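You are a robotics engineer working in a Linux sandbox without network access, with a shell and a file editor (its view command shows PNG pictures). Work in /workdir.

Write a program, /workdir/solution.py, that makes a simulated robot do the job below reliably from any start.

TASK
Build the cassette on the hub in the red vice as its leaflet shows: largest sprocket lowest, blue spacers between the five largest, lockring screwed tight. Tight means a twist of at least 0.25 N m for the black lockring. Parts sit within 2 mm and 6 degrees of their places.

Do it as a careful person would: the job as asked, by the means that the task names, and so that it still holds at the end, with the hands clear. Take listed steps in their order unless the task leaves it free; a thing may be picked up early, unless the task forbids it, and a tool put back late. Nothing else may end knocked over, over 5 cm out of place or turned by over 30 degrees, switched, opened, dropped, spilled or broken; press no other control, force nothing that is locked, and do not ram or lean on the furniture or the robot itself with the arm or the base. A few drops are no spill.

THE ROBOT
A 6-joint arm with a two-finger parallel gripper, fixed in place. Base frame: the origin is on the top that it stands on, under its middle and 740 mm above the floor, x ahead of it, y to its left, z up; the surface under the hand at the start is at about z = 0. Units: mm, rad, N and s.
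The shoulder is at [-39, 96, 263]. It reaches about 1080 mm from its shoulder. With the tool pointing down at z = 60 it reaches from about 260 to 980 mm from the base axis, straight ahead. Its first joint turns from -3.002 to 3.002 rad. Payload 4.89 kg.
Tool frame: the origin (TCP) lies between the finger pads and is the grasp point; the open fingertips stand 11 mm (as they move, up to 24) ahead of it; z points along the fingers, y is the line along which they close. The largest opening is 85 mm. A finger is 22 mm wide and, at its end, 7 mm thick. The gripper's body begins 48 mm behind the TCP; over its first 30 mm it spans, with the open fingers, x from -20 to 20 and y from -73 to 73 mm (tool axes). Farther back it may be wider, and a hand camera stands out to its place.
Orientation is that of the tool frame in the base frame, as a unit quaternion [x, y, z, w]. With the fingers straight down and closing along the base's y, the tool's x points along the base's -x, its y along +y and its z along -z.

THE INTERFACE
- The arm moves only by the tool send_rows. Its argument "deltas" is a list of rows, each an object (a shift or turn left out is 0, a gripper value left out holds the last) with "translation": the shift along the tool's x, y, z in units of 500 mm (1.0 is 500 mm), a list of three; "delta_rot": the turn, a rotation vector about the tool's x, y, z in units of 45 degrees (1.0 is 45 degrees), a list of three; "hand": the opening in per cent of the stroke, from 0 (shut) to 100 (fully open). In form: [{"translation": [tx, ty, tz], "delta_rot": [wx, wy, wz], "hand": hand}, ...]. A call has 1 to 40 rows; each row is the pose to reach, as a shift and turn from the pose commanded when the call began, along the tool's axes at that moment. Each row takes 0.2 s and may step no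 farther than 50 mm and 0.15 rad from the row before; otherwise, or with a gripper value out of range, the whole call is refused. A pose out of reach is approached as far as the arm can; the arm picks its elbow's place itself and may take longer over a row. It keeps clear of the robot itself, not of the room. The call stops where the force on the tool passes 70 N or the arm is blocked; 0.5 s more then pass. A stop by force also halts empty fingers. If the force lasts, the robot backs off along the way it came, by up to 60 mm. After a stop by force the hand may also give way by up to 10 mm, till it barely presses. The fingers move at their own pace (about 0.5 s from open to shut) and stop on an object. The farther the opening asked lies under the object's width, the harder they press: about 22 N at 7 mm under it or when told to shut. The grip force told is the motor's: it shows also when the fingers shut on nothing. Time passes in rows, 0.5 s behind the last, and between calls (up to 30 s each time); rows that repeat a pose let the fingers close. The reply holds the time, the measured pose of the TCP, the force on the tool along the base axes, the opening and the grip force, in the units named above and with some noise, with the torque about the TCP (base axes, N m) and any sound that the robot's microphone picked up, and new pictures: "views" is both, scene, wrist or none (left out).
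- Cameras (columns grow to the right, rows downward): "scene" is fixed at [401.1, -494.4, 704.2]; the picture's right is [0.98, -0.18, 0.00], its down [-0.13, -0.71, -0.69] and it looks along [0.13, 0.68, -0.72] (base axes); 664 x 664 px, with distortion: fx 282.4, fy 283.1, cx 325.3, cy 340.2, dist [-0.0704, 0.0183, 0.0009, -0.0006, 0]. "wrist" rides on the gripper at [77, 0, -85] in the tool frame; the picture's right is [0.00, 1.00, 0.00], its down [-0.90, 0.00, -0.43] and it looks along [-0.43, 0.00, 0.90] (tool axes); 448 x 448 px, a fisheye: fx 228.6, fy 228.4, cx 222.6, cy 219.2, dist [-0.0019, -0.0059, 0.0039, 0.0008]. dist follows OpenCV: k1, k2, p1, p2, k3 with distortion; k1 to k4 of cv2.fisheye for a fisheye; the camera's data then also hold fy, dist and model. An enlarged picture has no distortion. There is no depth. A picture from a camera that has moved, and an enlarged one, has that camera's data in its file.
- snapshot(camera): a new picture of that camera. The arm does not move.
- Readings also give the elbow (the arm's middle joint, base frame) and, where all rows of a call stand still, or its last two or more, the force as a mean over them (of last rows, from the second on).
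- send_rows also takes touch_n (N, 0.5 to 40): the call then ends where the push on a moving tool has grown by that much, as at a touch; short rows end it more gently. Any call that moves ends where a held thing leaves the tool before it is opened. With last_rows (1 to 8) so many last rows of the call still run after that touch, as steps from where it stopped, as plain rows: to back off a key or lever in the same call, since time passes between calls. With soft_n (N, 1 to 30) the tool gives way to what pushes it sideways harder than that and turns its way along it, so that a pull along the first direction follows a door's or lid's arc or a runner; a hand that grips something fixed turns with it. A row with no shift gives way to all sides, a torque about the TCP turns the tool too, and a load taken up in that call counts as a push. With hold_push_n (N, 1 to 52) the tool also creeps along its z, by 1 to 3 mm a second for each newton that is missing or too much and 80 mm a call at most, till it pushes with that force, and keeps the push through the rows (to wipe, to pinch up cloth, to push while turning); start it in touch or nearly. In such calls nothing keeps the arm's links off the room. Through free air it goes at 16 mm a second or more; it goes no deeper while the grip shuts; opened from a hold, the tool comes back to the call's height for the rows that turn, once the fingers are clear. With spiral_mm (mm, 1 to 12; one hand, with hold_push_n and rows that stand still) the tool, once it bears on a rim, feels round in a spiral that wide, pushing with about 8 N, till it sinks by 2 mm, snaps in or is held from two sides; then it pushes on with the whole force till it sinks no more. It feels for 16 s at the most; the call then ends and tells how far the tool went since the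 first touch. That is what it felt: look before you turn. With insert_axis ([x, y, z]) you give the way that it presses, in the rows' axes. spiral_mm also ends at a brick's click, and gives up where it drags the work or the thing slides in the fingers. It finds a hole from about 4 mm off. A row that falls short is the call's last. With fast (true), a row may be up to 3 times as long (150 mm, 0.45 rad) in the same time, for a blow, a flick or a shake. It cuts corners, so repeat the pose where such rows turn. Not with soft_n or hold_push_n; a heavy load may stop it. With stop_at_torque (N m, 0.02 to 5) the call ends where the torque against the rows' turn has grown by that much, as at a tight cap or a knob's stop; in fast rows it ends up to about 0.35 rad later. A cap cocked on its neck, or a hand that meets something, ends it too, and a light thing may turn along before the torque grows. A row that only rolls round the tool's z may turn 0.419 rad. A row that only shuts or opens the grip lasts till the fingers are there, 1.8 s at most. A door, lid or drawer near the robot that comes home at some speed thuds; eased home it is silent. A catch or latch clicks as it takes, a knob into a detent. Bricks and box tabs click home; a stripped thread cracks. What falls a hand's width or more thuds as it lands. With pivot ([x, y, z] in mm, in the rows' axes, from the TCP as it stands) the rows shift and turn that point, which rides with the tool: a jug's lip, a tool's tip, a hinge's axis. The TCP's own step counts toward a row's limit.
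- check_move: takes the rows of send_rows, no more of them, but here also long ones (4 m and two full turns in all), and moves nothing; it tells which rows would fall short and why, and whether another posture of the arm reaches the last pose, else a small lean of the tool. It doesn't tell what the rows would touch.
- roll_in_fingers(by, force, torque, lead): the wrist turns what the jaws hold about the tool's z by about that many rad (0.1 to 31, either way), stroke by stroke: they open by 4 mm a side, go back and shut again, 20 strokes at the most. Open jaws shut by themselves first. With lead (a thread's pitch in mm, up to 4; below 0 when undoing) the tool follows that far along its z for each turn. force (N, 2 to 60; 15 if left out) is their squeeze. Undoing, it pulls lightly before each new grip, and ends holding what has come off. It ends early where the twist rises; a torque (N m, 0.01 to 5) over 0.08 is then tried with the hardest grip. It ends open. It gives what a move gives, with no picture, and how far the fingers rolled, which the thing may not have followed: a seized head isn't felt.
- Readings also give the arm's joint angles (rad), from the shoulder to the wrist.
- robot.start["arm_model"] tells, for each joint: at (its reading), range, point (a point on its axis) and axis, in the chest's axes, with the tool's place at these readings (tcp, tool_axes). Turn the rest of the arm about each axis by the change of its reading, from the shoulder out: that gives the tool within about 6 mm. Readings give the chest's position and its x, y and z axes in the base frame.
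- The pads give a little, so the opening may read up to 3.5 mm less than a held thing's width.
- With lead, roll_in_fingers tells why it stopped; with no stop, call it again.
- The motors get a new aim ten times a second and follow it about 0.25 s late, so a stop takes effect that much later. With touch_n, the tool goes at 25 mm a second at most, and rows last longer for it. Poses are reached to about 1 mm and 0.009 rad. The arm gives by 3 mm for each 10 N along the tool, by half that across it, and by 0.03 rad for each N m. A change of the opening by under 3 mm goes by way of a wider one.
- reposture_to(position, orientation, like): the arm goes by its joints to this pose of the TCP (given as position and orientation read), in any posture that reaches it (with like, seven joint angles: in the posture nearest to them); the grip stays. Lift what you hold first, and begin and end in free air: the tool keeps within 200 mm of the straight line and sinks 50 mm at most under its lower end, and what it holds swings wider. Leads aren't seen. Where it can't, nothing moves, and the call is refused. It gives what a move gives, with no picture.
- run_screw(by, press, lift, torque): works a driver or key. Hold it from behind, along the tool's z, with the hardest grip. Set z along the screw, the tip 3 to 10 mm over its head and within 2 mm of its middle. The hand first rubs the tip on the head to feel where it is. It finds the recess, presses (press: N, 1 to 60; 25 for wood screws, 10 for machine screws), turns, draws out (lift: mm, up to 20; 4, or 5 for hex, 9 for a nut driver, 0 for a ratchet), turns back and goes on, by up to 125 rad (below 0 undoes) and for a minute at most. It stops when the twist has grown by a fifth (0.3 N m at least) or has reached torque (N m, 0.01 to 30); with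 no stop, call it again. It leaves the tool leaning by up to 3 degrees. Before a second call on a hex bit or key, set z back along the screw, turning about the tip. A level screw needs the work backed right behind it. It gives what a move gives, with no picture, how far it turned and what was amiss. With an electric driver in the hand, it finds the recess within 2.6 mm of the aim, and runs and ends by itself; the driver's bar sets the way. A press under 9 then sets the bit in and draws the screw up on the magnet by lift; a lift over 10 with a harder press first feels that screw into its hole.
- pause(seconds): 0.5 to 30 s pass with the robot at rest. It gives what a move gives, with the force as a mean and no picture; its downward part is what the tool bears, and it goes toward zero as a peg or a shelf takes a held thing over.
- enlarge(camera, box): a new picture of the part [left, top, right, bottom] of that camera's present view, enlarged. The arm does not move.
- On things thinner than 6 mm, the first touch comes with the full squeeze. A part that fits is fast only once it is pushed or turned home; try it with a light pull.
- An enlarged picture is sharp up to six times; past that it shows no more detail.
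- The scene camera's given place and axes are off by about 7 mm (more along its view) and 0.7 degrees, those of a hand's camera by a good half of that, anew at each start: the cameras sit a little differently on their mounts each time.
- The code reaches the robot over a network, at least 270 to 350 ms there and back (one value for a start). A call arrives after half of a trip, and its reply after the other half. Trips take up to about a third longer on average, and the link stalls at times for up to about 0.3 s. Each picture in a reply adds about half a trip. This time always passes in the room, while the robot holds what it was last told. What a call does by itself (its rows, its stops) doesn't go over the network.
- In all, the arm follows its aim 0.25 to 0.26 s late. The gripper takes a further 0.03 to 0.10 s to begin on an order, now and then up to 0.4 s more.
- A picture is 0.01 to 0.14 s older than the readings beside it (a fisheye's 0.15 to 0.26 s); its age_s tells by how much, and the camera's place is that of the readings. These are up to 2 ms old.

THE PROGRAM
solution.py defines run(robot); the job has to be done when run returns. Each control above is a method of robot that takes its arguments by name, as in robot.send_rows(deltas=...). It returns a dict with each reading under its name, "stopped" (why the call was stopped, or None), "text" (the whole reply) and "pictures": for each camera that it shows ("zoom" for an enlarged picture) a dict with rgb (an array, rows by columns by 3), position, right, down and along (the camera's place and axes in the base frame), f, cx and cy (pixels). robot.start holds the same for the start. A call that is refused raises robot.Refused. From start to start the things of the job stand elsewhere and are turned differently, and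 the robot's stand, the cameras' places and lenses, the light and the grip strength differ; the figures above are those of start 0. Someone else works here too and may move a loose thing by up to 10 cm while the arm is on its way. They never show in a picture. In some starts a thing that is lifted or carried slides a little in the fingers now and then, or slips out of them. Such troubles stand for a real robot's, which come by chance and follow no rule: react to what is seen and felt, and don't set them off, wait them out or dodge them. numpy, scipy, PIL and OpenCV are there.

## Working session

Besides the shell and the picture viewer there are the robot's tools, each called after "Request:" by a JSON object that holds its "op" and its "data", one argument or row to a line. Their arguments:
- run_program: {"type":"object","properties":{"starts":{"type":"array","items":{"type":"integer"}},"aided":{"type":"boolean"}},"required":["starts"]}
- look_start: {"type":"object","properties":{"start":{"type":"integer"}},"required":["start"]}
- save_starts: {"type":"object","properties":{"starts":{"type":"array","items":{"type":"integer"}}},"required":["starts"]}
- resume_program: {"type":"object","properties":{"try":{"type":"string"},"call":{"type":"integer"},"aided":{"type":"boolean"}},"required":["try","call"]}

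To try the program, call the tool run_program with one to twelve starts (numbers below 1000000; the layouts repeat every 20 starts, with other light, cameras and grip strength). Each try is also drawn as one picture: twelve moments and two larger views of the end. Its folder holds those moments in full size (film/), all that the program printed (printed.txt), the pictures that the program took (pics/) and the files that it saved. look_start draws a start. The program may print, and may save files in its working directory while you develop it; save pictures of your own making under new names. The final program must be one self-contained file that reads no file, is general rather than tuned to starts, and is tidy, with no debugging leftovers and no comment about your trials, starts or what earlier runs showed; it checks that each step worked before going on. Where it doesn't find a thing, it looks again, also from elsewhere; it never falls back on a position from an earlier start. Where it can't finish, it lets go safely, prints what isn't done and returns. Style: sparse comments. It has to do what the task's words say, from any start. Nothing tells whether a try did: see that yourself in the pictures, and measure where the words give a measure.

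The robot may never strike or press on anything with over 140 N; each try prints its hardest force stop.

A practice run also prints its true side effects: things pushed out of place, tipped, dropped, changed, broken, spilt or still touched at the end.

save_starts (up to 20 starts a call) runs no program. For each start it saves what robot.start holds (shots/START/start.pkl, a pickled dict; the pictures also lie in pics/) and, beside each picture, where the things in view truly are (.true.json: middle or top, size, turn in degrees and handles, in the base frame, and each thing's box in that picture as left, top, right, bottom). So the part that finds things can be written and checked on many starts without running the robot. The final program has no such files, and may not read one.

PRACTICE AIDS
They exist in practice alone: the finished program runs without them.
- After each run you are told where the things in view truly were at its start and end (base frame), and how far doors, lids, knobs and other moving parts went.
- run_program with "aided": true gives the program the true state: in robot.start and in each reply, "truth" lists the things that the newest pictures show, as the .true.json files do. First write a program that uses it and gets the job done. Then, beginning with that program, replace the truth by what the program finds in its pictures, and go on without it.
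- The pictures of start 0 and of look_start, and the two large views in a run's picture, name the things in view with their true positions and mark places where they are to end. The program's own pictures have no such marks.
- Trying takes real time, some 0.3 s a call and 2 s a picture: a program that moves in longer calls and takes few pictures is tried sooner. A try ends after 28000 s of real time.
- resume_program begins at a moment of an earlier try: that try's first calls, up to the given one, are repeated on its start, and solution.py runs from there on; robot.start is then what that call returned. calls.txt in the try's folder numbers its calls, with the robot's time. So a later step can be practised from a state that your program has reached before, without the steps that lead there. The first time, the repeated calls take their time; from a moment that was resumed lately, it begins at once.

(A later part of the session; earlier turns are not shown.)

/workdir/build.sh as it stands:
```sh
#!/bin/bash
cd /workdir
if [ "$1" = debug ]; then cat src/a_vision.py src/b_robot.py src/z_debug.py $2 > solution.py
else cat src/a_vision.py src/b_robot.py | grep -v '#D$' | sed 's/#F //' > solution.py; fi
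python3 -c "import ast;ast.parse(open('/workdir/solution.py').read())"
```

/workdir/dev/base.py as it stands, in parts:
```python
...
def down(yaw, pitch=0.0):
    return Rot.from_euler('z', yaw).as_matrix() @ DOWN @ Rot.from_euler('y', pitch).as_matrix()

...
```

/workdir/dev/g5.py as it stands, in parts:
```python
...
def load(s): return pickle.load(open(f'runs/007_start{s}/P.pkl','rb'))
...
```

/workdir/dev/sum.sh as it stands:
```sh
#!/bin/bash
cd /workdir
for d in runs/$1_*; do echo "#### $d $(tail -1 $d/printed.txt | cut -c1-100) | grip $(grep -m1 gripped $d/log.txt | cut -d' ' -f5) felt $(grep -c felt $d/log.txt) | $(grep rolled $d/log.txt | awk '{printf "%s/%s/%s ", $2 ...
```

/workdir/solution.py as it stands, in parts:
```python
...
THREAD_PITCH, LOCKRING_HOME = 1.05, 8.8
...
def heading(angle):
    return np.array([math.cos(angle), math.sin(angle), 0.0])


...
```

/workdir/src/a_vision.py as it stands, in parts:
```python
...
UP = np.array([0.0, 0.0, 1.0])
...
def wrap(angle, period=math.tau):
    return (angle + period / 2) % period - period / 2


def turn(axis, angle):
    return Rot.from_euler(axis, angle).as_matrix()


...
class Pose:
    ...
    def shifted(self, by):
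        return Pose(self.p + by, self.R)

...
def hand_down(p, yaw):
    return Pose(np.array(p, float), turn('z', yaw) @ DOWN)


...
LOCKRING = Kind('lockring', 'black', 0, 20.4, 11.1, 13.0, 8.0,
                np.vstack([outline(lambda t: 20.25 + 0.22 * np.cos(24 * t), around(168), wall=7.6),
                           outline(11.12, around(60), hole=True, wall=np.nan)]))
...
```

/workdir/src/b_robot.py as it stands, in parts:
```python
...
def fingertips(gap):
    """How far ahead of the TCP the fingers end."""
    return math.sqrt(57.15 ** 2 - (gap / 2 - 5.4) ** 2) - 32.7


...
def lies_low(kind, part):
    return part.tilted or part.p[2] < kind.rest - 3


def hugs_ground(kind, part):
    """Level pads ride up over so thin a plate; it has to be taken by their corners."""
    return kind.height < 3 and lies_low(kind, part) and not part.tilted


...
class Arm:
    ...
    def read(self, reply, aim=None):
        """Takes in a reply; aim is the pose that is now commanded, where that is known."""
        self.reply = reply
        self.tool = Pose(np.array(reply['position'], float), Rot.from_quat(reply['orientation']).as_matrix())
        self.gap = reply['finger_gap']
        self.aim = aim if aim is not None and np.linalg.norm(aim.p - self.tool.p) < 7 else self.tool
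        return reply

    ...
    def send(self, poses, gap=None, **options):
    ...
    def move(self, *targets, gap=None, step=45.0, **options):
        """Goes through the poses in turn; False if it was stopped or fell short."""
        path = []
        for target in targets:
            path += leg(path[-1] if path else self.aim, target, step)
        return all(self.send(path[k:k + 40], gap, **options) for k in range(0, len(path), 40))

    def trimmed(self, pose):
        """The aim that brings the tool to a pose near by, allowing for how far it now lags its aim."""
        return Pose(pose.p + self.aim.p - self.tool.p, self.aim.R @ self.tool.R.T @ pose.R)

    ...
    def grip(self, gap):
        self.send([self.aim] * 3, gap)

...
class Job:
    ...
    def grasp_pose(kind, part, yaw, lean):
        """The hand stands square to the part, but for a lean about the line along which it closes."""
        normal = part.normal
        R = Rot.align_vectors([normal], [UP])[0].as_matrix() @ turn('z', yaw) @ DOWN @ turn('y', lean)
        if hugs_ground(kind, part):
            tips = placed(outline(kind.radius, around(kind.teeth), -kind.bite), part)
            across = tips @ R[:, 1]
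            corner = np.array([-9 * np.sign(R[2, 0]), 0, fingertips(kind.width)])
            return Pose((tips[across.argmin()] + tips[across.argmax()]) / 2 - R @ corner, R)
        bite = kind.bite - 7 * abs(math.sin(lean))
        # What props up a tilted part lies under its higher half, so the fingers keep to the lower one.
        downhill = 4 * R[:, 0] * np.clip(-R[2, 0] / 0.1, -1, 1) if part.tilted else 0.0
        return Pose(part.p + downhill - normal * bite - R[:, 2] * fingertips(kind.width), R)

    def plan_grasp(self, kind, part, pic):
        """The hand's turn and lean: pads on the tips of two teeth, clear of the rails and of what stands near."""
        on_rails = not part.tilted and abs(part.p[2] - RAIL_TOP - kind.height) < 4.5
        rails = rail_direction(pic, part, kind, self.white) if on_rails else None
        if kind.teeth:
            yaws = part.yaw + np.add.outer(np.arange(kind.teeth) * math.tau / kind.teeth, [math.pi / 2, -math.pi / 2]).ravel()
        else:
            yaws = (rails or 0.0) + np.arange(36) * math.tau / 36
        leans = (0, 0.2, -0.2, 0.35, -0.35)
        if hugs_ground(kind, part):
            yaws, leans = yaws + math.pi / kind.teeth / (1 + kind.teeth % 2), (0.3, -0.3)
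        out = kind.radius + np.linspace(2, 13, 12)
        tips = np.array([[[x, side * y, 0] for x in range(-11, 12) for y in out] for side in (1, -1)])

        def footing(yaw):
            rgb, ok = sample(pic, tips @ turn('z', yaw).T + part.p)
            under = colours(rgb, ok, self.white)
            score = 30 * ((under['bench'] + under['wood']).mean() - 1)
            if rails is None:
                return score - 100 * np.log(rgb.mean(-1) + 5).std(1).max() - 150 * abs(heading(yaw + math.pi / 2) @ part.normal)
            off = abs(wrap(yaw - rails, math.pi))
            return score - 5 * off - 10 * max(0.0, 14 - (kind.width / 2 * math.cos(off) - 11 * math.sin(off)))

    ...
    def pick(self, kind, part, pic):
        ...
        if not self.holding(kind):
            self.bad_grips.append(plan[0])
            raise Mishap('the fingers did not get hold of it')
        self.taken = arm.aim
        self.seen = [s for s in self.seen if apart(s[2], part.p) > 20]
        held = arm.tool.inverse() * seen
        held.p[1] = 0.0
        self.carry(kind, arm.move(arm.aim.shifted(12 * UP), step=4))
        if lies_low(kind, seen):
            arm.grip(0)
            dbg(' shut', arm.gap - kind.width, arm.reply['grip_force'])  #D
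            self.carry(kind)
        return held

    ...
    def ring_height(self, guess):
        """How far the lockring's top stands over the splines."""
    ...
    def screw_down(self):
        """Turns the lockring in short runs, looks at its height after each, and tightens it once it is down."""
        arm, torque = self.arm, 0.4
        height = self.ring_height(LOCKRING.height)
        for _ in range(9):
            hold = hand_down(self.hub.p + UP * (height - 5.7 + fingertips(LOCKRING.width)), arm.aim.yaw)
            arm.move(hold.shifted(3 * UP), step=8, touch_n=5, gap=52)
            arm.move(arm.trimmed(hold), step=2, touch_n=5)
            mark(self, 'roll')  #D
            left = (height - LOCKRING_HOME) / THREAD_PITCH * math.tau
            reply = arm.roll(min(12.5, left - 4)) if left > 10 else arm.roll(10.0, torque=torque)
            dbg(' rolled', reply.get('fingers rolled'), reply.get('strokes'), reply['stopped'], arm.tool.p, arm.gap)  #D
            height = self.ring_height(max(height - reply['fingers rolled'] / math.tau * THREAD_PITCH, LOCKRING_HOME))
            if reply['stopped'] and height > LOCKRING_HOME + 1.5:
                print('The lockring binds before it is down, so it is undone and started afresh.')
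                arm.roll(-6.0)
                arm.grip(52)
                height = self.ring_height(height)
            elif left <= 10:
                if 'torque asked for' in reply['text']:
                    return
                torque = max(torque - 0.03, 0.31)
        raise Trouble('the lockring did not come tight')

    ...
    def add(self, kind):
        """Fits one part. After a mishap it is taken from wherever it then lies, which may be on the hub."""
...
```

```bash
cd /workdir && python3 - <<'E'
p='src/b_robot.py'; s=open(p).read()
def rep(a,b):
    global s
    assert s.count(a)==1,(s.count(a),a)
    s=s.replace(a,b)
rep('''        if lies_low(kind, seen):
            arm.grip(0)
''','''        if lies_low(kind, seen) and not hugs_ground(kind, seen):
            arm.grip(0)
''')
rep("        leans = (0, 0.2, -0.2, 0.35, -0.35)\n","        leans = (0, 0.2, -0.2, 0.35, -0.35) + (0.55, -0.55) * part.tilted\n")
rep("[-9 * np.sign(R[2, 0]), 0,","[-9.5 * np.sign(R[2, 0]), 0,")
open(p,'w').write(s)
E
./build.sh debug
```

```text
(no output)
```

Request:
{"op": "run_program", "data": {
  "starts": [1000,1001,1002,1003,1004,1005,1006,1007,1008,1009,1010,1011]
}}

```text
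start 1000: the program ran to its end; ended at 581 s after 281 calls; force stops 0; side effects: none; picture: runs/030_start1000/film.png
truly, at the start (base frame, mm): eighteen-tooth sprocket middle [396.0, 68.0, 15.0], turned -13.0 degrees; sprocket spacer middle [789.0, 268.0, 15.0], turned -3.0 degrees; seventeen-tooth sprocket middle [420.0, 170.0, 15.0], turned -13.0 degrees; sprocket spacer middle [866.0, 119.0, 15.0], turned -3.0 degrees; sixteen-tooth sprocket middle [444.0, 270.0, 15.0], turned -13.0 degrees; sprocket spacer middle [870.0, 194.0, 15.0], turned -3.0 degrees; fifteen-tooth sprocket middle [493.0, 45.0, 15.0], turned -13.0 degrees; sprocket spacer middle [874.0, 268.0, 15.0], turned -3.0 degrees; fourteen-tooth sprocket middle [517.0, 147.0, 15.0], turned -13.0 degrees; thirteen-tooth sprocket middle [541.0, 247.0, 16.0], turned -13.0 degrees; twelve-tooth sprocket middle [781.0, 133.0, 16.0], turned -3.0 degrees; black lockring middle [755.0, 385.0, 7.0], turned 18.0 degrees; leaflet middle [551.0, 533.0, 133.0], turned 1.0 degrees; ball ring middle [280.0, 348.0, 8.0], turned 0.0 degrees; gear ring middle [280.0, 258.0, 15.0], turned 0.0 degrees; sprocket rest middle [469.0, 159.0, 7.0], turned -13.0 degrees
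truly, at the end (base frame, mm): eighteen-tooth sprocket middle [650.0, 258.0, 119.0], turned 0.0 degrees; seventeen-tooth sprocket middle [650.0, 258.0, 124.0], turned 0.0 degrees; sixteen-tooth sprocket middle [650.0, 258.0, 129.0], turned -1.0 degrees; fifteen-tooth sprocket middle [650.0, 257.0, 134.0], turned 0.0 degrees; fourteen-tooth sprocket middle [650.0, 258.0, 139.0], turned -2.0 degrees; thirteen-tooth sprocket middle [650.0, 258.0, 142.0], turned 1.0 degrees; twelve-tooth sprocket middle [650.0, 258.0, 147.0], turned -2.0 degrees; black lockring middle [650.0, 258.0, 150.0], turned -129.0 degrees; spacer rest middle [827.0, 196.0, 7.0], turned -3.0 degrees; sprocket rest middle [469.0, 159.0, 7.0], turned -13.0 degrees; leaflet middle [551.0, 533.0, 133.0], turned 1.0 degrees; valve core box middle [985.0, 173.0, 12.0], turned -5.0 degrees; gear ring middle [280.0, 258.0, 15.0], turned 0.0 degrees; ball ring middle [280.0, 348.0, 8.0], turned 0.0 degrees; planet cage middle [280.0, 168.0, 14.0], turned 0.0 degrees; puncture kit middle [990.0, 73.0, 11.0], turned 86.0 degrees
The cassette is built and its lockring is tight.

start 1001: the program ran to its end; ended at 613 s after 279 calls; force stops 0; side effects: none; picture: runs/030_start1001/film.png
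truly, at the start (base frame, mm): eighteen-tooth sprocket middle [204.0, 382.0, 15.0], turned 44.0 degrees; sprocket spacer middle [371.0, 753.0, 15.0], turned 46.0 degrees; seventeen-tooth sprocket middle [131.0, 458.0, 15.0], turned 44.0 degrees; sprocket spacer middle [534.0, 713.0, 15.0], turned 46.0 degrees; sixteen-tooth sprocket middle [61.0, 532.0, 15.0], turned 44.0 degrees; sprocket spacer middle [480.0, 765.0, 15.0], turned 46.0 degrees; fifteen-tooth sprocket middle [276.0, 450.0, 15.0], turned 44.0 degrees; sprocket spacer middle [426.0, 817.0, 15.0], turned 46.0 degrees; fourteen-tooth sprocket middle [204.0, 527.0, 15.0], turned 44.0 degrees; thirteen-tooth sprocket middle [133.0, 601.0, 16.0], turned 44.0 degrees; twelve-tooth sprocket middle [468.0, 659.0, 16.0], turned 46.0 degrees; black lockring middle [273.0, 748.0, 7.0], turned 42.0 degrees
truly, at the end (base frame, mm): eighteen-tooth sprocket middle [277.0, 642.0, 119.0], turned 45.0 degrees; seventeen-tooth sprocket middle [277.0, 641.0, 124.0], turned 43.0 degrees; sixteen-tooth sprocket middle [277.0, 641.0, 129.0], turned 44.0 degrees; fifteen-tooth sprocket middle [277.0, 642.0, 134.0], turned 45.0 degrees; fourteen-tooth sprocket middle [277.0, 642.0, 139.0], turned 44.0 degrees; thirteen-tooth sprocket middle [277.0, 642.0, 142.0], turned 44.0 degrees; twelve-tooth sprocket middle [277.0, 641.0, 147.0], turned 45.0 degrees; black lockring middle [277.0, 642.0, 150.0], turned 177.0 degrees; sprocket rest middle [168.0, 492.0, 7.0], turned 44.0 degrees; spacer rest middle [450.0, 735.0, 7.0], turned 46.0 degrees; leaflet middle [123.0, 869.0, 133.0], turned 48.0 degrees; valve core box middle [574.0, 819.0, 12.0], turned 40.0 degrees; gear ring middle [15.0, 380.0, 15.0], turned 45.0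 degrees; ball ring middle [-49.0, 444.0, 8.0], turned 45.0 degrees; planet cage middle [79.0, 316.0, 14.0], turned 45.0 degrees; puncture kit middle [648.0, 751.0, 11.0], turned 131.0 degrees
The cassette is built and its lockring is tight.

start 1002: the program ran to its end; ended at 594 s after 272 calls; force stops 0; side effects: none; picture: runs/030_start1002/film.png
truly, at the start (base frame, mm): eighteen-tooth sprocket middle [249.0, 405.0, 15.0], turned 45.0 degrees; sprocket spacer middle [383.0, 676.0, 15.0], turned 18.0 degrees; seventeen-tooth sprocket middle [174.0, 479.0, 15.0], turned 45.0 degrees; sprocket spacer middle [509.0, 565.0, 15.0], turned 18.0 degrees; sixteen-tooth sprocket middle [101.0, 551.0, 15.0], turned 45.0 degrees; sprocket spacer middle [486.0, 636.0, 15.0], turned 18.0 degrees; fifteen-tooth sprocket middle [319.0, 476.0, 15.0], turned 45.0 degrees; sprocket spacer middle [462.0, 707.0, 15.0], turned 18.0 degrees; fourteen-tooth sprocket middle [245.0, 550.0, 15.0], turned 45.0 degrees; thirteen-tooth sprocket middle [171.0, 622.0, 16.0], turned 45.0 degrees; twelve-tooth sprocket middle [425.0, 547.0, 16.0], turned 18.0 degrees; black lockring middle [324.0, 764.0, 7.0], turned 107.0 degrees; sprocket rest middle [210.0, 514.0, 7.0], turned 45.0 degrees; planet cage middle [79.0, 316.0, 14.0], turned 45.0 degrees; gear ring middle [15.0, 380.0, 15.0], turned 45.0 degrees
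truly, at the end (base frame, mm): eighteen-tooth sprocket middle [277.0, 642.0, 119.0], turned 44.0 degrees; seventeen-tooth sprocket middle [277.0, 641.0, 124.0], turned 45.0 degrees; sixteen-tooth sprocket middle [277.0, 642.0, 129.0], turned 45.0 degrees; fifteen-tooth sprocket middle [277.0, 642.0, 134.0], turned 45.0 degrees; fourteen-tooth sprocket middle [277.0, 642.0, 139.0], turned 46.0 degrees; thirteen-tooth sprocket middle [277.0, 642.0, 142.0], turned 46.0 degrees; twelve-tooth sprocket middle [276.0, 642.0, 147.0], turned 45.0 degrees; black lockring middle [277.0, 642.0, 150.0], turned 37.0 degrees; sprocket rest middle [210.0, 514.0, 7.0], turned 45.0 degrees; spacer rest middle [445.0, 623.0, 7.0], turned 18.0 degrees; leaflet middle [76.0, 842.0, 133.0], turned 45.0 degrees; valve core box middle [574.0, 819.0, 12.0], turned 40.0 degrees; gear ring middle [15.0, 380.0, 15.0], turned 45.0 degrees; ball ring middle [-49.0, 444.0, 8.0], turned 45.0 degrees; planet cage middle [79.0, 316.0, 14.0], turned 45.0 degrees; puncture kit middle [648.0, 751.0, 11.0], turned 131.0 degrees
The cassette is built and its lockring is tight.

start 1003: the program ran to its end; ended at 661 s after 296 calls; force stops 0; side effects: none; picture: runs/030_start1003/film.png
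truly, at the start (base frame, mm): eighteen-tooth sprocket middle [380.0, 107.0, 15.0], turned -1.0 degrees; sprocket spacer middle [742.0, 321.0, 16.0], turned 8.0 degrees; seventeen-tooth sprocket middle [381.0, 212.0, 15.0], turned -1.0 degrees; sprocket spacer middle [847.0, 190.0, 16.0], turned 8.0 degrees; sixteen-tooth sprocket middle [383.0, 315.0, 15.0], turned -1.0 degrees; sprocket spacer middle [836.0, 264.0, 16.0], turned 8.0 degrees; fifteen-tooth sprocket middle [480.0, 106.0, 15.0], turned -1.0 degrees; sprocket spacer middle [825.0, 338.0, 16.0], turned 8.0 degrees; fourteen-tooth sprocket middle [481.0, 211.0, 15.0], turned -1.0 degrees; thirteen-tooth sprocket middle [483.0, 314.0, 16.0], turned -1.0 degrees; twelve-tooth sprocket middle [761.0, 187.0, 16.0], turned 8.0 degrees; black lockring middle [659.0, 393.0, 7.0], turned 27.0 degrees
truly, at the end (base frame, mm): eighteen-tooth sprocket middle [600.0, 308.0, 119.0], turned 0.0 degrees; seventeen-tooth sprocket middle [600.0, 308.0, 124.0], turned 0.0 degrees; sixteen-tooth sprocket middle [600.0, 308.0, 129.0], turned 0.0 degrees; fifteen-tooth sprocket middle [600.0, 308.0, 134.0], turned 0.0 degrees; fourteen-tooth sprocket middle [600.0, 308.0, 139.0], turned 0.0 degrees; thirteen-tooth sprocket middle [600.0, 308.0, 142.0], turned -1.0 degrees; twelve-tooth sprocket middle [600.0, 308.0, 147.0], turned 0.0 degrees; black lockring middle [600.0, 308.0, 150.0], turned 167.0 degrees; sprocket rest middle [431.0, 211.0, 7.0], turned -1.0 degrees; spacer rest middle [794.0, 258.0, 7.0], turned 8.0 degrees; leaflet middle [471.0, 570.0, 133.0], turned 0.0 degrees; valve core box middle [935.0, 223.0, 12.0], turned -5.0 degrees; gear ring middle [230.0, 308.0, 15.0], turned 0.0 degrees; planet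 cage middle [230.0, 218.0, 14.0], turned 0.0 degrees; ball ring middle [230.0, 398.0, 8.0], turned 0.0 degrees
Trying the lockring again: it slipped out.
The cassette is built and its lockring is tight.

start 1004: the program ran to its end; ended at 601 s after 283 calls; force stops 0; side effects: none; picture: runs/030_start1004/film.png
truly, at the start (base frame, mm): eighteen-tooth sprocket middle [318.0, 403.0, 15.0], turned 67.0 degrees; sprocket spacer middle [382.0, 718.0, 15.0], turned 23.0 degrees; seventeen-tooth sprocket middle [222.0, 445.0, 15.0], turned 67.0 degrees; sprocket spacer middle [517.0, 618.0, 15.0], turned 23.0 degrees; sixteen-tooth sprocket middle [127.0, 485.0, 15.0], turned 67.0 degrees; sprocket spacer middle [487.0, 687.0, 15.0], turned 23.0 degrees; fifteen-tooth sprocket middle [357.0, 495.0, 15.0], turned 67.0 degrees; sprocket spacer middle [458.0, 756.0, 15.0], turned 23.0 degrees; fourteen-tooth sprocket middle [261.0, 537.0, 15.0], turned 67.0 degrees; thirteen-tooth sprocket middle [166.0, 577.0, 16.0], turned 67.0 degrees; twelve-tooth sprocket middle [434.0, 594.0, 16.0], turned 23.0 degrees; black lockring middle [316.0, 822.0, 7.0], turned -50.0 degrees
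truly, at the end (base frame, mm): eighteen-tooth sprocket middle [277.0, 642.0, 119.0], turned 45.0 degrees; seventeen-tooth sprocket middle [277.0, 642.0, 124.0], turned 44.0 degrees; sixteen-tooth sprocket middle [277.0, 641.0, 129.0], turned 43.0 degrees; fifteen-tooth sprocket middle [277.0, 642.0, 134.0], turned 45.0 degrees; fourteen-tooth sprocket middle [277.0, 642.0, 139.0], turned 44.0 degrees; thirteen-tooth sprocket middle [277.0, 642.0, 142.0], turned 45.0 degrees; twelve-tooth sprocket middle [276.0, 642.0, 147.0], turned 44.0 degrees; black lockring middle [277.0, 642.0, 150.0], turned -157.0 degrees; sprocket rest middle [241.0, 491.0, 7.0], turned 67.0 degrees; spacer rest middle [448.0, 670.0, 7.0], turned 23.0 degrees; leaflet middle [46.0, 817.0, 133.0], turned 44.0 degrees; valve core box middle [574.0, 819.0, 12.0], turned 40.0 degrees; gear ring middle [15.0, 380.0, 15.0], turned 45.0 degrees; ball ring middle [-49.0, 444.0, 8.0], turned 45.0 degrees; planet cage middle [79.0, 316.0, 14.0], turned 45.0 degrees
The cassette is built and its lockring is tight.

start 1005: the program ran to its end; ended at 525 s after 266 calls; force stops 0; side effects: none; picture: runs/030_start1005/film.png
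truly, at the start (base frame, mm): eighteen-tooth sprocket middle [338.0, 154.0, 15.0], turned -2.0 degrees; sprocket spacer middle [727.0, 274.0, 15.0], turned -35.0 degrees; seventeen-tooth sprocket middle [342.0, 259.0, 15.0], turned -2.0 degrees; sprocket spacer middle [714.0, 106.0, 15.0], turned -35.0 degrees; sixteen-tooth sprocket middle [345.0, 362.0, 15.0], turned -2.0 degrees; sprocket spacer middle [757.0, 168.0, 15.0], turned -35.0 degrees; fifteen-tooth sprocket middle [438.0, 151.0, 15.0], turned -2.0 degrees; sprocket spacer middle [800.0, 229.0, 15.0], turned -35.0 degrees; fourteen-tooth sprocket middle [441.0, 256.0, 15.0], turned -2.0 degrees; thirteen-tooth sprocket middle [445.0, 359.0, 16.0], turned -2.0 degrees; twelve-tooth sprocket middle [650.0, 163.0, 16.0], turned -35.0 degrees; black lockring middle [685.0, 399.0, 7.0], turned 33.0 degrees
truly, at the end (base frame, mm): eighteen-tooth sprocket middle [550.0, 258.0, 119.0], turned 0.0 degrees; seventeen-tooth sprocket middle [550.0, 258.0, 124.0], turned 0.0 degrees; sixteen-tooth sprocket middle [550.0, 258.0, 129.0], turned 0.0 degrees; fifteen-tooth sprocket middle [550.0, 258.0, 134.0], turned 0.0 degrees; fourteen-tooth sprocket middle [550.0, 258.0, 139.0], turned 1.0 degrees; thirteen-tooth sprocket middle [550.0, 258.0, 142.0], turned 1.0 degrees; twelve-tooth sprocket middle [550.0, 258.0, 147.0], turned 0.0 degrees; black lockring middle [550.0, 258.0, 150.0], turned -90.0 degrees; sprocket rest middle [392.0, 258.0, 7.0], turned -2.0 degrees; spacer rest middle [722.0, 192.0, 7.0], turned -35.0 degrees; leaflet middle [521.0, 547.0, 133.0], turned 0.0 degrees; valve core box middle [885.0, 173.0, 12.0], turned -5.0 degrees; gear ring middle [180.0, 258.0, 15.0], turned 0.0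 degrees; ball ring middle [180.0, 348.0, 8.0], turned 0.0 degrees; planet cage middle [180.0, 168.0, 14.0], turned 0.0 degrees; puncture kit middle [890.0, 73.0, 11.0], turned 86.0 degrees
The cassette is built and its lockring is tight.

start 1006: the program ran to its end; ended at 563 s after 267 calls; force stops 0; side effects: none; picture: runs/030_start1006/film.png
truly, at the start (base frame, mm): eighteen-tooth sprocket middle [472.0, 91.0, 15.0], turned 13.0 degrees; sprocket spacer middle [674.0, 180.0, 15.0], turned 17.0 degrees; seventeen-tooth sprocket middle [449.0, 194.0, 15.0], turned 13.0 degrees; sprocket spacer middle [798.0, 67.0, 15.0], turned 17.0 degrees; sixteen-tooth sprocket middle [427.0, 294.0, 15.0], turned 13.0 degrees; sprocket spacer middle [776.0, 139.0, 15.0], turned 17.0 degrees; fifteen-tooth sprocket middle [569.0, 113.0, 15.0], turned 13.0 degrees; sprocket spacer middle [754.0, 210.0, 15.0], turned 17.0 degrees; fourteen-tooth sprocket middle [547.0, 215.0, 15.0], turned 13.0 degrees; thirteen-tooth sprocket middle [524.0, 316.0, 16.0], turned 13.0 degrees; twelve-tooth sprocket middle [714.0, 51.0, 16.0], turned 17.0 degrees; black lockring middle [791.0, 313.0, 7.0], turned -19.0 degrees; ball ring middle [280.0, 348.0, 8.0], turned 0.0 degrees; leaflet middle [75.0, 542.0, 133.0], turned 0.0 degrees; gear ring middle [280.0, 258.0, 15.0], turned 0.0 degrees; large ball cage middle [185.0, 383.0, 3.0], turned 0.0 degrees
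truly, at the end (base frame, mm): eighteen-tooth sprocket middle [650.0, 257.0, 119.0], turned 0.0 degrees; seventeen-tooth sprocket middle [650.0, 258.0, 124.0], turned 0.0 degrees; sixteen-tooth sprocket middle [650.0, 258.0, 129.0], turned 0.0 degrees; fifteen-tooth sprocket middle [650.0, 257.0, 134.0], turned 0.0 degrees; fourteen-tooth sprocket middle [650.0, 258.0, 139.0], turned 1.0 degrees; thirteen-tooth sprocket middle [650.0, 257.0, 142.0], turned 0.0 degrees; twelve-tooth sprocket middle [650.0, 258.0, 147.0], turned -1.0 degrees; black lockring middle [650.0, 258.0, 150.0], turned -114.0 degrees; spacer rest middle [736.0, 126.0, 7.0], turned 17.0 degrees; sprocket rest middle [498.0, 205.0, 7.0], turned 13.0 degrees; leaflet middle [634.0, 521.0, 133.0], turned 2.0 degrees; valve core box middle [985.0, 173.0, 12.0], turned -5.0 degrees; gear ring middle [280.0, 258.0, 15.0], turned 0.0 degrees; ball ring middle [280.0, 348.0, 8.0], turned 0.0 degrees; planet cage middle [280.0, 168.0, 14.0], turned 0.0 degrees; puncture kit middle [990.0, 73.0, 11.0], turned 86.0 degrees
The cassette is built and its lockring is tight.

start 1007: the program ran to its end; ended at 532 s after 267 calls; force stops 0; side effects: none; picture: runs/030_start1007/film.png
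truly, at the start (base frame, mm): eighteen-tooth sprocket middle [365.0, 197.0, 15.0], turned 12.0 degrees; sprocket spacer middle [728.0, 318.0, 16.0], turned -18.0 degrees; seventeen-tooth sprocket middle [343.0, 300.0, 15.0], turned 12.0 degrees; sprocket spacer middle [763.0, 154.0, 16.0], turned -18.0 degrees; sixteen-tooth sprocket middle [322.0, 401.0, 15.0], turned 12.0 degrees; sprocket spacer middle [787.0, 225.0, 16.0], turned -18.0 degrees; fifteen-tooth sprocket middle [462.0, 217.0, 15.0], turned 12.0 degrees; sprocket spacer middle [810.0, 297.0, 16.0], turned -18.0 degrees; fourteen-tooth sprocket middle [441.0, 320.0, 15.0], turned 12.0 degrees; thirteen-tooth sprocket middle [420.0, 421.0, 16.0], turned 12.0 degrees; twelve-tooth sprocket middle [686.0, 190.0, 16.0], turned -18.0 degrees; black lockring middle [775.0, 435.0, 7.0], turned -6.0 degrees; gear ring middle [230.0, 308.0, 15.0], turned 0.0 degrees; ball ring middle [230.0, 398.0, 8.0], turned 0.0 degrees; splined driver middle [135.0, 281.0, 15.0], turned 0.0 degrees; sliding clutch middle [135.0, 358.0, 4.0], turned 0.0 degrees
truly, at the end (base frame, mm): eighteen-tooth sprocket middle [600.0, 308.0, 119.0], turned -1.0 degrees; seventeen-tooth sprocket middle [600.0, 308.0, 124.0], turned -1.0 degrees; sixteen-tooth sprocket middle [600.0, 308.0, 129.0], turned -1.0 degrees; fifteen-tooth sprocket middle [600.0, 308.0, 134.0], turned 0.0 degrees; fourteen-tooth sprocket middle [600.0, 308.0, 139.0], turned 0.0 degrees; thirteen-tooth sprocket middle [600.0, 308.0, 142.0], turned 0.0 degrees; twelve-tooth sprocket middle [600.0, 307.0, 147.0], turned -1.0 degrees; black lockring middle [600.0, 308.0, 150.0], turned -78.0 degrees; spacer rest middle [746.0, 239.0, 7.0], turned -18.0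 degrees; sprocket rest middle [392.0, 310.0, 7.0], turned 12.0 degrees; leaflet middle [597.0, 587.0, 133.0], turned -1.0 degrees; valve core box middle [935.0, 223.0, 12.0], turned -5.0 degrees; gear ring middle [230.0, 308.0, 15.0], turned 0.0 degrees; ball ring middle [230.0, 398.0, 8.0], turned 0.0 degrees; planet cage middle [230.0, 218.0, 14.0], turned 0.0 degrees; puncture kit middle [940.0, 123.0, 11.0], turned 86.0 degrees
The cassette is built and its lockring is tight.

start 1008: the program ran to its end; ended at 608 s after 270 calls; force stops 0; side effects: none; picture: runs/030_start1008/film.png
truly, at the start (base frame, mm): eighteen-tooth sprocket middle [432.0, 26.0, 15.0], turned 27.0 degrees; sprocket spacer middle [747.0, 268.0, 16.0], turned -16.0 degrees; seventeen-tooth sprocket middle [384.0, 120.0, 15.0], turned 27.0 degrees; sprocket spacer middle [790.0, 106.0, 16.0], turned -16.0 degrees; sixteen-tooth sprocket middle [337.0, 212.0, 15.0], turned 27.0 degrees; sprocket spacer middle [810.0, 178.0, 16.0], turned -16.0 degrees; fifteen-tooth sprocket middle [521.0, 72.0, 15.0], turned 27.0 degrees; sprocket spacer middle [831.0, 250.0, 16.0], turned -16.0 degrees; fourteen-tooth sprocket middle [473.0, 165.0, 15.0], turned 27.0 degrees; thirteen-tooth sprocket middle [426.0, 257.0, 16.0], turned 27.0 degrees; twelve-tooth sprocket middle [711.0, 138.0, 16.0], turned -16.0 degrees; black lockring middle [718.0, 358.0, 7.0], turned 15.0 degrees; ball ring middle [230.0, 348.0, 8.0], turned 0.0 degrees; leaflet middle [25.0, 542.0, 133.0], turned 0.0 degrees; gear ring middle [230.0, 258.0, 15.0], turned 0.0 degrees; large ball cage middle [135.0, 383.0, 3.0], turned 0.0 degrees
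truly, at the end (base frame, mm): eighteen-tooth sprocket middle [600.0, 258.0, 119.0], turned -1.0 degrees; seventeen-tooth sprocket middle [600.0, 258.0, 124.0], turned -3.0 degrees; sixteen-tooth sprocket middle [600.0, 258.0, 129.0], turned -1.0 degrees; fifteen-tooth sprocket middle [600.0, 258.0, 134.0], turned -1.0 degrees; fourteen-tooth sprocket middle [600.0, 258.0, 139.0], turned -2.0 degrees; thirteen-tooth sprocket middle [600.0, 258.0, 142.0], turned 0.0 degrees; twelve-tooth sprocket middle [600.0, 258.0, 147.0], turned 1.0 degrees; black lockring middle [600.0, 258.0, 150.0], turned -100.0 degrees; spacer rest middle [769.0, 190.0, 7.0], turned -16.0 degrees; sprocket rest middle [429.0, 143.0, 7.0], turned 27.0 degrees; leaflet middle [700.0, 535.0, 133.0], turned 5.0 degrees; valve core box middle [935.0, 173.0, 12.0], turned -5.0 degrees; gear ring middle [230.0, 258.0, 15.0], turned 0.0 degrees; ball ring middle [230.0, 348.0, 8.0], turned 0.0 degrees; planet cage middle [230.0, 168.0, 14.0], turned 0.0 degrees; puncture kit middle [940.0, 73.0, 11.0], turned 86.0 degrees
The cassette is built and its lockring is tight.

start 1009: the program ran to its end; ended at 619 s after 285 calls; force stops 0; side effects: none; picture: runs/030_start1009/film.png
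truly, at the start (base frame, mm): eighteen-tooth sprocket middle [278.0, 225.0, 15.0], turned -23.0 degrees; sprocket spacer middle [670.0, 267.0, 15.0], turned 9.0 degrees; seventeen-tooth sprocket middle [319.0, 322.0, 15.0], turned -23.0 degrees; sprocket spacer middle [776.0, 137.0, 15.0], turned 9.0 degrees; sixteen-tooth sprocket middle [359.0, 417.0, 15.0], turned -23.0 degrees; sprocket spacer middle [764.0, 211.0, 15.0], turned 9.0 degrees; fifteen-tooth sprocket middle [370.0, 186.0, 15.0], turned -23.0 degrees; sprocket spacer middle [753.0, 285.0, 15.0], turned 9.0 degrees; fourteen-tooth sprocket middle [411.0, 283.0, 15.0], turned -23.0 degrees; thirteen-tooth sprocket middle [451.0, 377.0, 16.0], turned -23.0 degrees; twelve-tooth sprocket middle [690.0, 134.0, 16.0], turned 9.0 degrees; black lockring middle [688.0, 447.0, 7.0], turned 16.0 degrees
truly, at the end (base frame, mm): eighteen-tooth sprocket middle [550.0, 308.0, 119.0], turned -1.0 degrees; seventeen-tooth sprocket middle [550.0, 308.0, 124.0], turned 0.0 degrees; sixteen-tooth sprocket middle [550.0, 308.0, 129.0], turned 1.0 degrees; fifteen-tooth sprocket middle [550.0, 308.0, 134.0], turned 0.0 degrees; fourteen-tooth sprocket middle [550.0, 308.0, 139.0], turned 0.0 degrees; thirteen-tooth sprocket middle [550.0, 308.0, 142.0], turned 0.0 degrees; twelve-tooth sprocket middle [550.0, 308.0, 147.0], turned 0.0 degrees; black lockring middle [550.0, 308.0, 150.0], turned -164.0 degrees; sprocket rest middle [365.0, 302.0, 7.0], turned -23.0 degrees; spacer rest middle [722.0, 204.0, 7.0], turned 9.0 degrees; leaflet middle [635.0, 601.0, 133.0], turned -1.0 degrees; valve core box middle [885.0, 223.0, 12.0], turned -5.0 degrees; gear ring middle [180.0, 308.0, 15.0], turned 0.0 degrees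; ball ring middle [180.0, 398.0, 8.0], turned 0.0 degrees; planet cage middle [180.0, 218.0, 14.0], turned 0.0 degrees; puncture kit middle [890.0, 123.0, 11.0], turned 86.0 degrees
The cassette is built and its lockring is tight.

start 1010: the program ran to its end; ended at 537 s after 269 calls; force stops 0; side effects: none; picture: runs/030_start1010/film.png
truly, at the start (base frame, mm): eighteen-tooth sprocket middle [391.0, 112.0, 15.0], turned -16.0 degrees; sprocket spacer middle [789.0, 275.0, 15.0], turned 9.0 degrees; seventeen-tooth sprocket middle [420.0, 213.0, 15.0], turned -16.0 degrees; sprocket spacer middle [896.0, 146.0, 15.0], turned 9.0 degrees; sixteen-tooth sprocket middle [448.0, 312.0, 15.0], turned -16.0 degrees; sprocket spacer middle [884.0, 220.0, 15.0], turned 9.0 degrees; fifteen-tooth sprocket middle [488.0, 85.0, 15.0], turned -16.0 degrees; sprocket spacer middle [872.0, 294.0, 15.0], turned 9.0 degrees; fourteen-tooth sprocket middle [516.0, 186.0, 15.0], turned -16.0 degrees; thirteen-tooth sprocket middle [544.0, 285.0, 16.0], turned -16.0 degrees; twelve-tooth sprocket middle [810.0, 142.0, 16.0], turned 9.0 degrees; black lockring middle [771.0, 369.0, 7.0], turned -14.0 degrees
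truly, at the end (base frame, mm): eighteen-tooth sprocket middle [649.0, 258.0, 119.0], turned 0.0 degrees; seventeen-tooth sprocket middle [649.0, 257.0, 124.0], turned 0.0 degrees; sixteen-tooth sprocket middle [649.0, 258.0, 129.0], turned 0.0 degrees; fifteen-tooth sprocket middle [649.0, 258.0, 134.0], turned 0.0 degrees; fourteen-tooth sprocket middle [650.0, 258.0, 139.0], turned 0.0 degrees; thirteen-tooth sprocket middle [650.0, 258.0, 142.0], turned 0.0 degrees; twelve-tooth sprocket middle [650.0, 258.0, 147.0], turned 0.0 degrees; black lockring middle [649.0, 258.0, 150.0], turned -135.0 degrees; sprocket rest middle [468.0, 199.0, 7.0], turned -16.0 degrees; spacer rest middle [842.0, 213.0, 7.0], turned 9.0 degrees; leaflet middle [685.0, 525.0, 133.0], turned 1.0 degrees; valve core box middle [984.0, 173.0, 12.0], turned -5.0 degrees; gear ring middle [279.0, 258.0, 15.0], turned 0.0 degrees; ball ring middle [279.0, 348.0, 8.0], turned 0.0 degrees; planet cage middle [279.0, 168.0, 14.0], turned 0.0 degrees; puncture kit middle [989.0, 73.0, 11.0], turned 86.0 degrees
The cassette is built and its lockring is tight.

start 1011: the program ran to its end; ended at 648 s after 297 calls; force stops 0; side effects: none; picture: runs/030_start1011/film.png
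truly, at the start (base frame, mm): eighteen-tooth sprocket middle [349.0, 146.0, 15.0], turned 3.0 degrees; sprocket spacer middle [780.0, 269.0, 16.0], turned -35.0 degrees; seventeen-tooth sprocket middle [343.0, 251.0, 15.0], turned 3.0 degrees; sprocket spacer middle [768.0, 102.0, 16.0], turned -35.0 degrees; sixteen-tooth sprocket middle [337.0, 354.0, 15.0], turned 3.0 degrees; sprocket spacer middle [811.0, 163.0, 16.0], turned -35.0 degrees; fifteen-tooth sprocket middle [449.0, 152.0, 15.0], turned 3.0 degrees; sprocket spacer middle [853.0, 225.0, 16.0], turned -35.0 degrees; fourteen-tooth sprocket middle [443.0, 256.0, 15.0], turned 3.0 degrees; thirteen-tooth sprocket middle [437.0, 359.0, 16.0], turned 3.0 degrees; twelve-tooth sprocket middle [704.0, 158.0, 16.0], turned -35.0 degrees; black lockring middle [674.0, 383.0, 7.0], turned 162.0 degrees; leaflet middle [604.0, 537.0, 133.0], turned 0.0 degrees; sprocket rest middle [393.0, 254.0, 7.0], turned 3.0 degrees; ball ring middle [230.0, 348.0, 8.0], turned 0.0 degrees
truly, at the end (base frame, mm): eighteen-tooth sprocket middle [600.0, 258.0, 119.0], turned 0.0 degrees; seventeen-tooth sprocket middle [600.0, 257.0, 124.0], turned 0.0 degrees; sixteen-tooth sprocket middle [600.0, 257.0, 129.0], turned -1.0 degrees; fifteen-tooth sprocket middle [600.0, 257.0, 134.0], turned 0.0 degrees; fourteen-tooth sprocket middle [600.0, 258.0, 139.0], turned 1.0 degrees; thirteen-tooth sprocket middle [600.0, 258.0, 142.0], turned 1.0 degrees; twelve-tooth sprocket middle [600.0, 258.0, 147.0], turned 1.0 degrees; black lockring middle [600.0, 258.0, 150.0], turned -76.0 degrees; spacer rest middle [775.0, 187.0, 7.0], turned -35.0 degrees; sprocket rest middle [393.0, 254.0, 7.0], turned 3.0 degrees;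 leaflet middle [604.0, 537.0, 133.0], turned 0.0 degrees; valve core box middle [935.0, 173.0, 12.0], turned -5.0 degrees; gear ring middle [230.0, 258.0, 15.0], turned 0.0 degrees; ball ring middle [230.0, 348.0, 8.0], turned 0.0 degrees; planet cage middle [230.0, 168.0, 14.0], turned 0.0 degrees; puncture kit middle [940.0, 73.0, 11.0], turned 86.0 degrees
The cassette is built and its lockring is tight.
```

```bash
cd /workdir && rm -rf tmp/src_030 && cp -r src tmp/src_030 && dev/sum.sh 030 | cut -c1-190; sed -n '/== lockring/,$p' runs/030_start1003/log.txt | cut -c1-150 | head -32
```

```text
#### runs/030_start1000 The cassette is built and its lockring is tight. | grip 41.7 felt 6 | 12.5/6/None 8.69/4/None 6.86/5/the  ring [ 0.03 -0.1   8.44] 1.1 0.69
#### runs/030_start1001 The cassette is built and its lockring is tight. | grip 24.8 felt 8 | 12.5/6/None 7.52/4/None 9.91/8/None 0.04/2/the  ring [ 0.   -0.17  8.67] 1.4 0.74
#### runs/030_start1002 The cassette is built and its lockring is tight. | grip 28.6 felt 4 | 12.5/6/None 8.66/4/None 6.86/5/the  ring [ 0.09 -0.08  8.55] 0.9 0.71
#### runs/030_start1003 The cassette is built and its lockring is tight. | grip 43.6 felt 3 | 12.5/6/None 10.37/5/None 4.21/4/the  ring [-0.02  0.24  8.94] 1.4 0.73
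     lockring MISHAP it slipped out [pic 70]
#### runs/030_start1004 The cassette is built and its lockring is tight. | grip 39.1 felt 7 | 12.5/6/None 9.36/5/None 5.25/4/the  ring [ 0.04 -0.09  8.56] 1.4 0.69
     14-tooth  pressed -1.18 36.9 [0.3, -1.0, 0.7] [pic 59]
#### runs/030_start1005 The cassette is built and its lockring is tight. | grip 31.8 felt 2 | 12.5/6/None 8.69/4/None 5.95/4/the  ring [-0.16  0.74  9.15] 0.3 0.68
#### runs/030_start1006 The cassette is built and its lockring is tight. | grip 27.0 felt 2 | 12.5/6/None 11.05/5/None 3.96/3/the  ring [0.38 0.81 9.16] 0.4 0.72
#### runs/030_start1007 The cassette is built and its lockring is tight. | grip 34.6 felt 3 | 12.5/6/None 8.39/4/None 6.13/4/the  ring [-0.41  0.21  9.15] 0.4 0.74
#### runs/030_start1008 The cassette is built and its lockring is tight. | grip 21.3 felt 3 | 12.5/6/None 9.04/4/None 6.89/6/the  ring [-0.14 -0.13  8.61] 0.9 0.66
#### runs/030_start1009 The cassette is built and its lockring is tight. | grip 44.0 felt 10 | 12.5/6/None 9.81/5/None 4.73/4/the  ring [-0.15  0.15  8.98] 1.3 0.71
     15-tooth  pressed -1.39 38.1 [-0.1, -0.1, 1.4] [pic 49]
#### runs/030_start1010 The cassette is built and its lockring is tight. | grip 32.9 felt 3 | 12.5/6/None 7.68/4/None 7.73/5/the  ring [ 0.07 -0.06  8.18] 1.1 0.73
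#### runs/030_start1011 The cassette is built and its lockring is tight. | grip 26.7 felt 6 | 12.5/6/None 8.06/4/None 6.49/4/the  ring [-0.67  0.55  9.03] 0.2 0.7
== lockring call 239 t 398.1 [pic 68]
 inspect lockring [659.83 392.37  12.19] -5.1 2.7 0.85
 plan 100.0 0.2 rails None merit -8.71 clear 11.8 [pic 69]
 again [659.63 392.17  13.83] -5.4 0.8 0.67
 down [-0.69 -0.39 -0.53] True
 gripped 39.9 40.8 44.1 [ 2.02  0.55 16.49] [-1.1, -0.3, -0.8]
   stopped: stopped in row 8: the held thing left the tool; the commande [638.9 374.5 204. ] [-0.3, 0.5, 0.3]
MISHAP it slipped out [pic 70]
 inspect lockring [591.85 301.19 159.93] 1.1 17.8 0.37 [pic 71]
 inspect lockring [605.72 303.49 162.39] 9.4 29.3 0.42 [pic 72]
 inspect lockring [595.98 308.72 155.06] 4.8 27.3 0.42
== lockring call 257 t 461.5 [pic 73] [pic 74]
seen [('lo', [(657, 391)])] [pic 75] [pic 76]
seen [('lo', [(659, 392), (240, 392)])] [pic 77]
 inspect lockring [660.55 394.32  11.71] 8.4 3.0 0.82
 plan 100.0 0.2 rails None merit -6.7 clear 13.88 [pic 78]
 again [660.13 394.08  13.7 ] 8.2 0.8 0.67
 down [-0.86  0.2  -0.18] True
 gripped 39.8 40.8 43.2 [ 2.22 -0.33 15.95] [-0.4, 0.2, -0.2] [pic 79]
 in hand [ 1.44 -0.06 16.29] moved [-0.78 -0.06  0.34] tilt 0.3 dyaw 0.0 0.61 39.8 [pic 80]
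 in hand [ 1.55 -0.05 15.97] moved [ 0.12  0.02 -0.32] tilt 0.8 dyaw 0.0 0.65 39.8
 off [ 0.26  0.32 15.75] 0.3 0.8
   stopped: stopped in row 3: the force on the tool changed by as much a [603.7 309.8 176.7] [-0.2, -0.8, -0.8]
 lowered: top 0.55 lowest 0.55 xy [-0.33  0.3 ] [-0.2, -0.8, -0.8]
   stopped: stopped in row 10: it sank and bears again, or is held from  [603.6 309.7 176.7] [-0.4, 1.0, -0.2]
 felt: top 0.51 lowest 0.51 xy [-0.31  0.23] [-0.4, 1.0, -0.2] [pic 81]
 ring [-0.11  0.04 13.33] 1.4 0.77
== roll call 285 t 534.1
 rolled 12.5 6 None [600.1 308.  177.1] 58.5 [pic 82]
 ring [-0.54 -0.31 11.2 ] 0.2 0.68
== roll call 289 t 589.0
 rolled 10.37 5 None [600.3 307.9 175.3] 58.7 [pic 83]
```

```bash
cd /workdir && tail -4 runs/030_start1008/log.txt | cut -c1-160; tail -2 runs/030_start1008/calls.txt; cat src/a_vision.py src/b_robot.py src/z_debug.py > solution.py; cat >> solution.py <<'E'


RESUME = ('030_start1008', max(_pickle.load(open('/workdir/runs/030_start1008/states.pkl', 'rb'))))
def run(robot):
    start = dict(robot.start)
    job = Job(robot); arm = job.arm
    arm.lens = _pickle.load(open('/workdir/shots/8/start.pkl', 'rb'))['pictures']['wrist']
    arm.read(robot.pause(seconds=1))
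    hold = hand_down(job.hub.p + UP * (8.8 - 5.2 + fingertips(LOCKRING.width)), arm.aim.yaw)
    arm.move(hold.shifted(3 * UP), step=8, touch_n=5, gap=52); arm.move(arm.trimmed(hold), step=2, touch_n=5)
    arm.grip(0); y0 = arm.tool.yaw
    for k in range(14):
        arm.send([Pose(arm.aim.p, turn('z', 0.02 if k < 8 else 0.08) @ arm.aim.R)] * 4)
        print(f'{wrap(arm.tool.yaw - y0):.2f}:{arm.reply["torque"][2]:.2f}/{arm.reply["contact_force"][2]:.0f}', end=' ')
E
```

```text
 ring [-0.32  0.34  9.6 ] 1.5 0.68
== roll call 267 t 551.8
 rolled 6.89 6 the twist at the wrist rose to the torque asked for [600.1 257.7 173.8] 59.2 [pic 75]
 ring [-0.14 -0.13  8.61] 0.9 0.66
269 605.7 s enlarge
270 607.8 s send_rows
```

Request:
{"op": "resume_program", "data": {
  "try": "030_start1008",
  "call": 270
}}

```text
start 1008: the program ran to its end; ended at 638 s after 18 calls; force stops 0; side effects: cs lock is still touched; picture: runs/031_start1008/film.png
truly, at the start (base frame, mm): eighteen-tooth sprocket middle [432.0, 26.0, 15.0], turned 27.0 degrees; sprocket spacer middle [747.0, 268.0, 16.0], turned -16.0 degrees; seventeen-tooth sprocket middle [384.0, 120.0, 15.0], turned 27.0 degrees; sprocket spacer middle [790.0, 106.0, 16.0], turned -16.0 degrees; sixteen-tooth sprocket middle [337.0, 212.0, 15.0], turned 27.0 degrees; sprocket spacer middle [810.0, 178.0, 16.0], turned -16.0 degrees; fifteen-tooth sprocket middle [521.0, 72.0, 15.0], turned 27.0 degrees; sprocket spacer middle [831.0, 250.0, 16.0], turned -16.0 degrees; fourteen-tooth sprocket middle [473.0, 165.0, 15.0], turned 27.0 degrees; thirteen-tooth sprocket middle [426.0, 257.0, 16.0], turned 27.0 degrees; twelve-tooth sprocket middle [711.0, 138.0, 16.0], turned -16.0 degrees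; black lockring middle [718.0, 358.0, 7.0], turned 15.0 degrees; ball ring middle [230.0, 348.0, 8.0], turned 0.0 degrees; leaflet middle [25.0, 542.0, 133.0], turned 0.0 degrees; gear ring middle [230.0, 258.0, 15.0], turned 0.0 degrees; large ball cage middle [135.0, 383.0, 3.0], turned 0.0 degrees
truly, at the end (base frame, mm): eighteen-tooth sprocket middle [600.0, 258.0, 119.0], turned -1.0 degrees; seventeen-tooth sprocket middle [600.0, 258.0, 124.0], turned -3.0 degrees; sixteen-tooth sprocket middle [600.0, 258.0, 129.0], turned -1.0 degrees; fifteen-tooth sprocket middle [600.0, 258.0, 134.0], turned -1.0 degrees; fourteen-tooth sprocket middle [600.0, 258.0, 139.0], turned -2.0 degrees; thirteen-tooth sprocket middle [600.0, 258.0, 142.0], turned 0.0 degrees; twelve-tooth sprocket middle [600.0, 258.0, 147.0], turned 1.0 degrees; black lockring middle [600.0, 258.0, 150.0], turned -100.0 degrees; spacer rest middle [769.0, 190.0, 7.0], turned -16.0 degrees; sprocket rest middle [429.0, 143.0, 7.0], turned 27.0 degrees; leaflet middle [700.0, 535.0, 133.0], turned 5.0 degrees; valve core box middle [935.0, 173.0, 12.0], turned -5.0 degrees; gear ring middle [230.0, 258.0, 15.0], turned 0.0 degrees; ball ring middle [230.0, 348.0, 8.0], turned 0.0 degrees; planet cage middle [230.0, 168.0, 14.0], turned 0.0 degrees; puncture kit middle [940.0, 73.0, 11.0], turned 86.0 degrees
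0.02:-0.03/3 0.03:-0.13/0 0.05:-0.26/-1 0.07:-0.28/-0 0.09:-0.30/-0 0.10:-0.28/-0 0.13:-0.40/1 0.15:-0.39/-0 0.23:-0.24/0 0.31:-0.05/-0 0.40:-0.03/-0 0.47:-0.04/0 0.56:-0.06/0 0.63:-0.37/0
```

```bash
cd /workdir && ./build.sh && awk 'length>120{print FILENAME":"FNR": "$0}' solution.py; grep -n "dbg\|mark(\|keep(\|#D\|#F" solution.py; python3 -m pyflakes solution.py 2>&1 | head; grep -n "#" solution.py | grep -v -- "-----" | cut -c1-150
```

```text
solution.py:821:             yaws = part.yaw + np.add.outer(np.arange(kind.teeth) * math.tau / kind.teeth, [math.pi / 2, -math.pi / 2]).ravel()
solution.py:835:                 return score - 100 * np.log(rgb.mean(-1) + 5).std(1).max() - 150 * abs(heading(yaw + math.pi / 2) @ part.normal)
python3.13: No module named pyflakes
15:# The hub, with heights from the top of its splines.
87:# An outline has a row per point: place, tangent, and the depth of the wall whose foot is seen instead.
122:    bite: float  # how far the fingertips reach below the top face
479:NEAREST = 285.0  # any nearer to its first joint, and the arm leans back into the room behind it
812:        # What props up a tilted part lies under its higher half, so the fingers keep to the lower one.
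856:        # The fingers reach farther as they shut, so close to the ground the open ones first feel for it.
```

```bash
cd /workdir && python3 - <<'E'
p='src/b_robot.py'; s=open(p).read()
def rep(a,b):
    global s
    assert s.count(a)==1,(s.count(a),a)
    s=s.replace(a,b)
rep('''            yaws = part.yaw + np.add.outer(np.arange(kind.teeth) * math.tau / kind.teeth, [math.pi / 2, -math.pi / 2]).ravel()
''','''            gaps = part.yaw + np.arange(kind.teeth) * math.tau / kind.teeth
            yaws = np.add.outer(gaps, [math.pi / 2, -math.pi / 2]).ravel()
''')
rep('''                return score - 100 * np.log(rgb.mean(-1) + 5).std(1).max() - 150 * abs(heading(yaw + math.pi / 2) @ part.normal)
''','''                clutter = np.log(rgb.mean(-1) + 5).std(1).max()
                return score - 100 * clutter - 150 * abs(heading(yaw + math.pi / 2) @ part.normal)
''')
rep('''            height = self.ring_height(max(height - reply['fingers rolled'] / math.tau * THREAD_PITCH, LOCKRING_HOME))
''','''            sunk = reply.get('fingers rolled', 0.0) / math.tau * THREAD_PITCH
            height = self.ring_height(max(height - sunk, LOCKRING_HOME))
''')
rep('''        def footing(yaw):
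''','''        def footing(yaw):
            """How free the ground is where the fingertips would come down."""
''')
open(p,'w').write(s)
E
./build.sh && awk 'length>120' solution.py; python3 - <<'E'
import ast,builtins,re
src=open('/workdir/solution.py').read(); t=ast.parse(src)
defs=[n.name for n in ast.walk(t) if isinstance(n,(ast.FunctionDef,ast.ClassDef))]+[x.id for n in t.body if isinstance(n,ast.Assign) for x in ast.walk(n.targets[0]) if isinstance(x,ast.Name)]
print('unused:',[d for d in defs if len(re.findall(r'\b'+d+r'\b',src))<2 and not d.startswith('__')])
stored={n.id for n in ast.walk(t) if isinstance(n,ast.Name) and isinstance(n.ctx,ast.Store)}|{a.arg for a in ast.walk(t) if isinstance(a,ast.arg)}|set(defs)|{(a.asname or a.name) for n in ast.walk(t) if isinstance(n,(ast.Import,ast.ImportFrom)) for a in n.names}|{n.name for n in ast.walk(t) if isinstance(n,ast.ExceptHandler)}
print('undefined:',{n.id for n in ast.walk(t) if isinstance(n,ast.Name)}-stored-set(dir(builtins)))
E
cp solution.py tmp/clean_032.py; wc -l solution.py
```

```text
unused: ['KINDS']
undefined: set()
1118 solution.py
```

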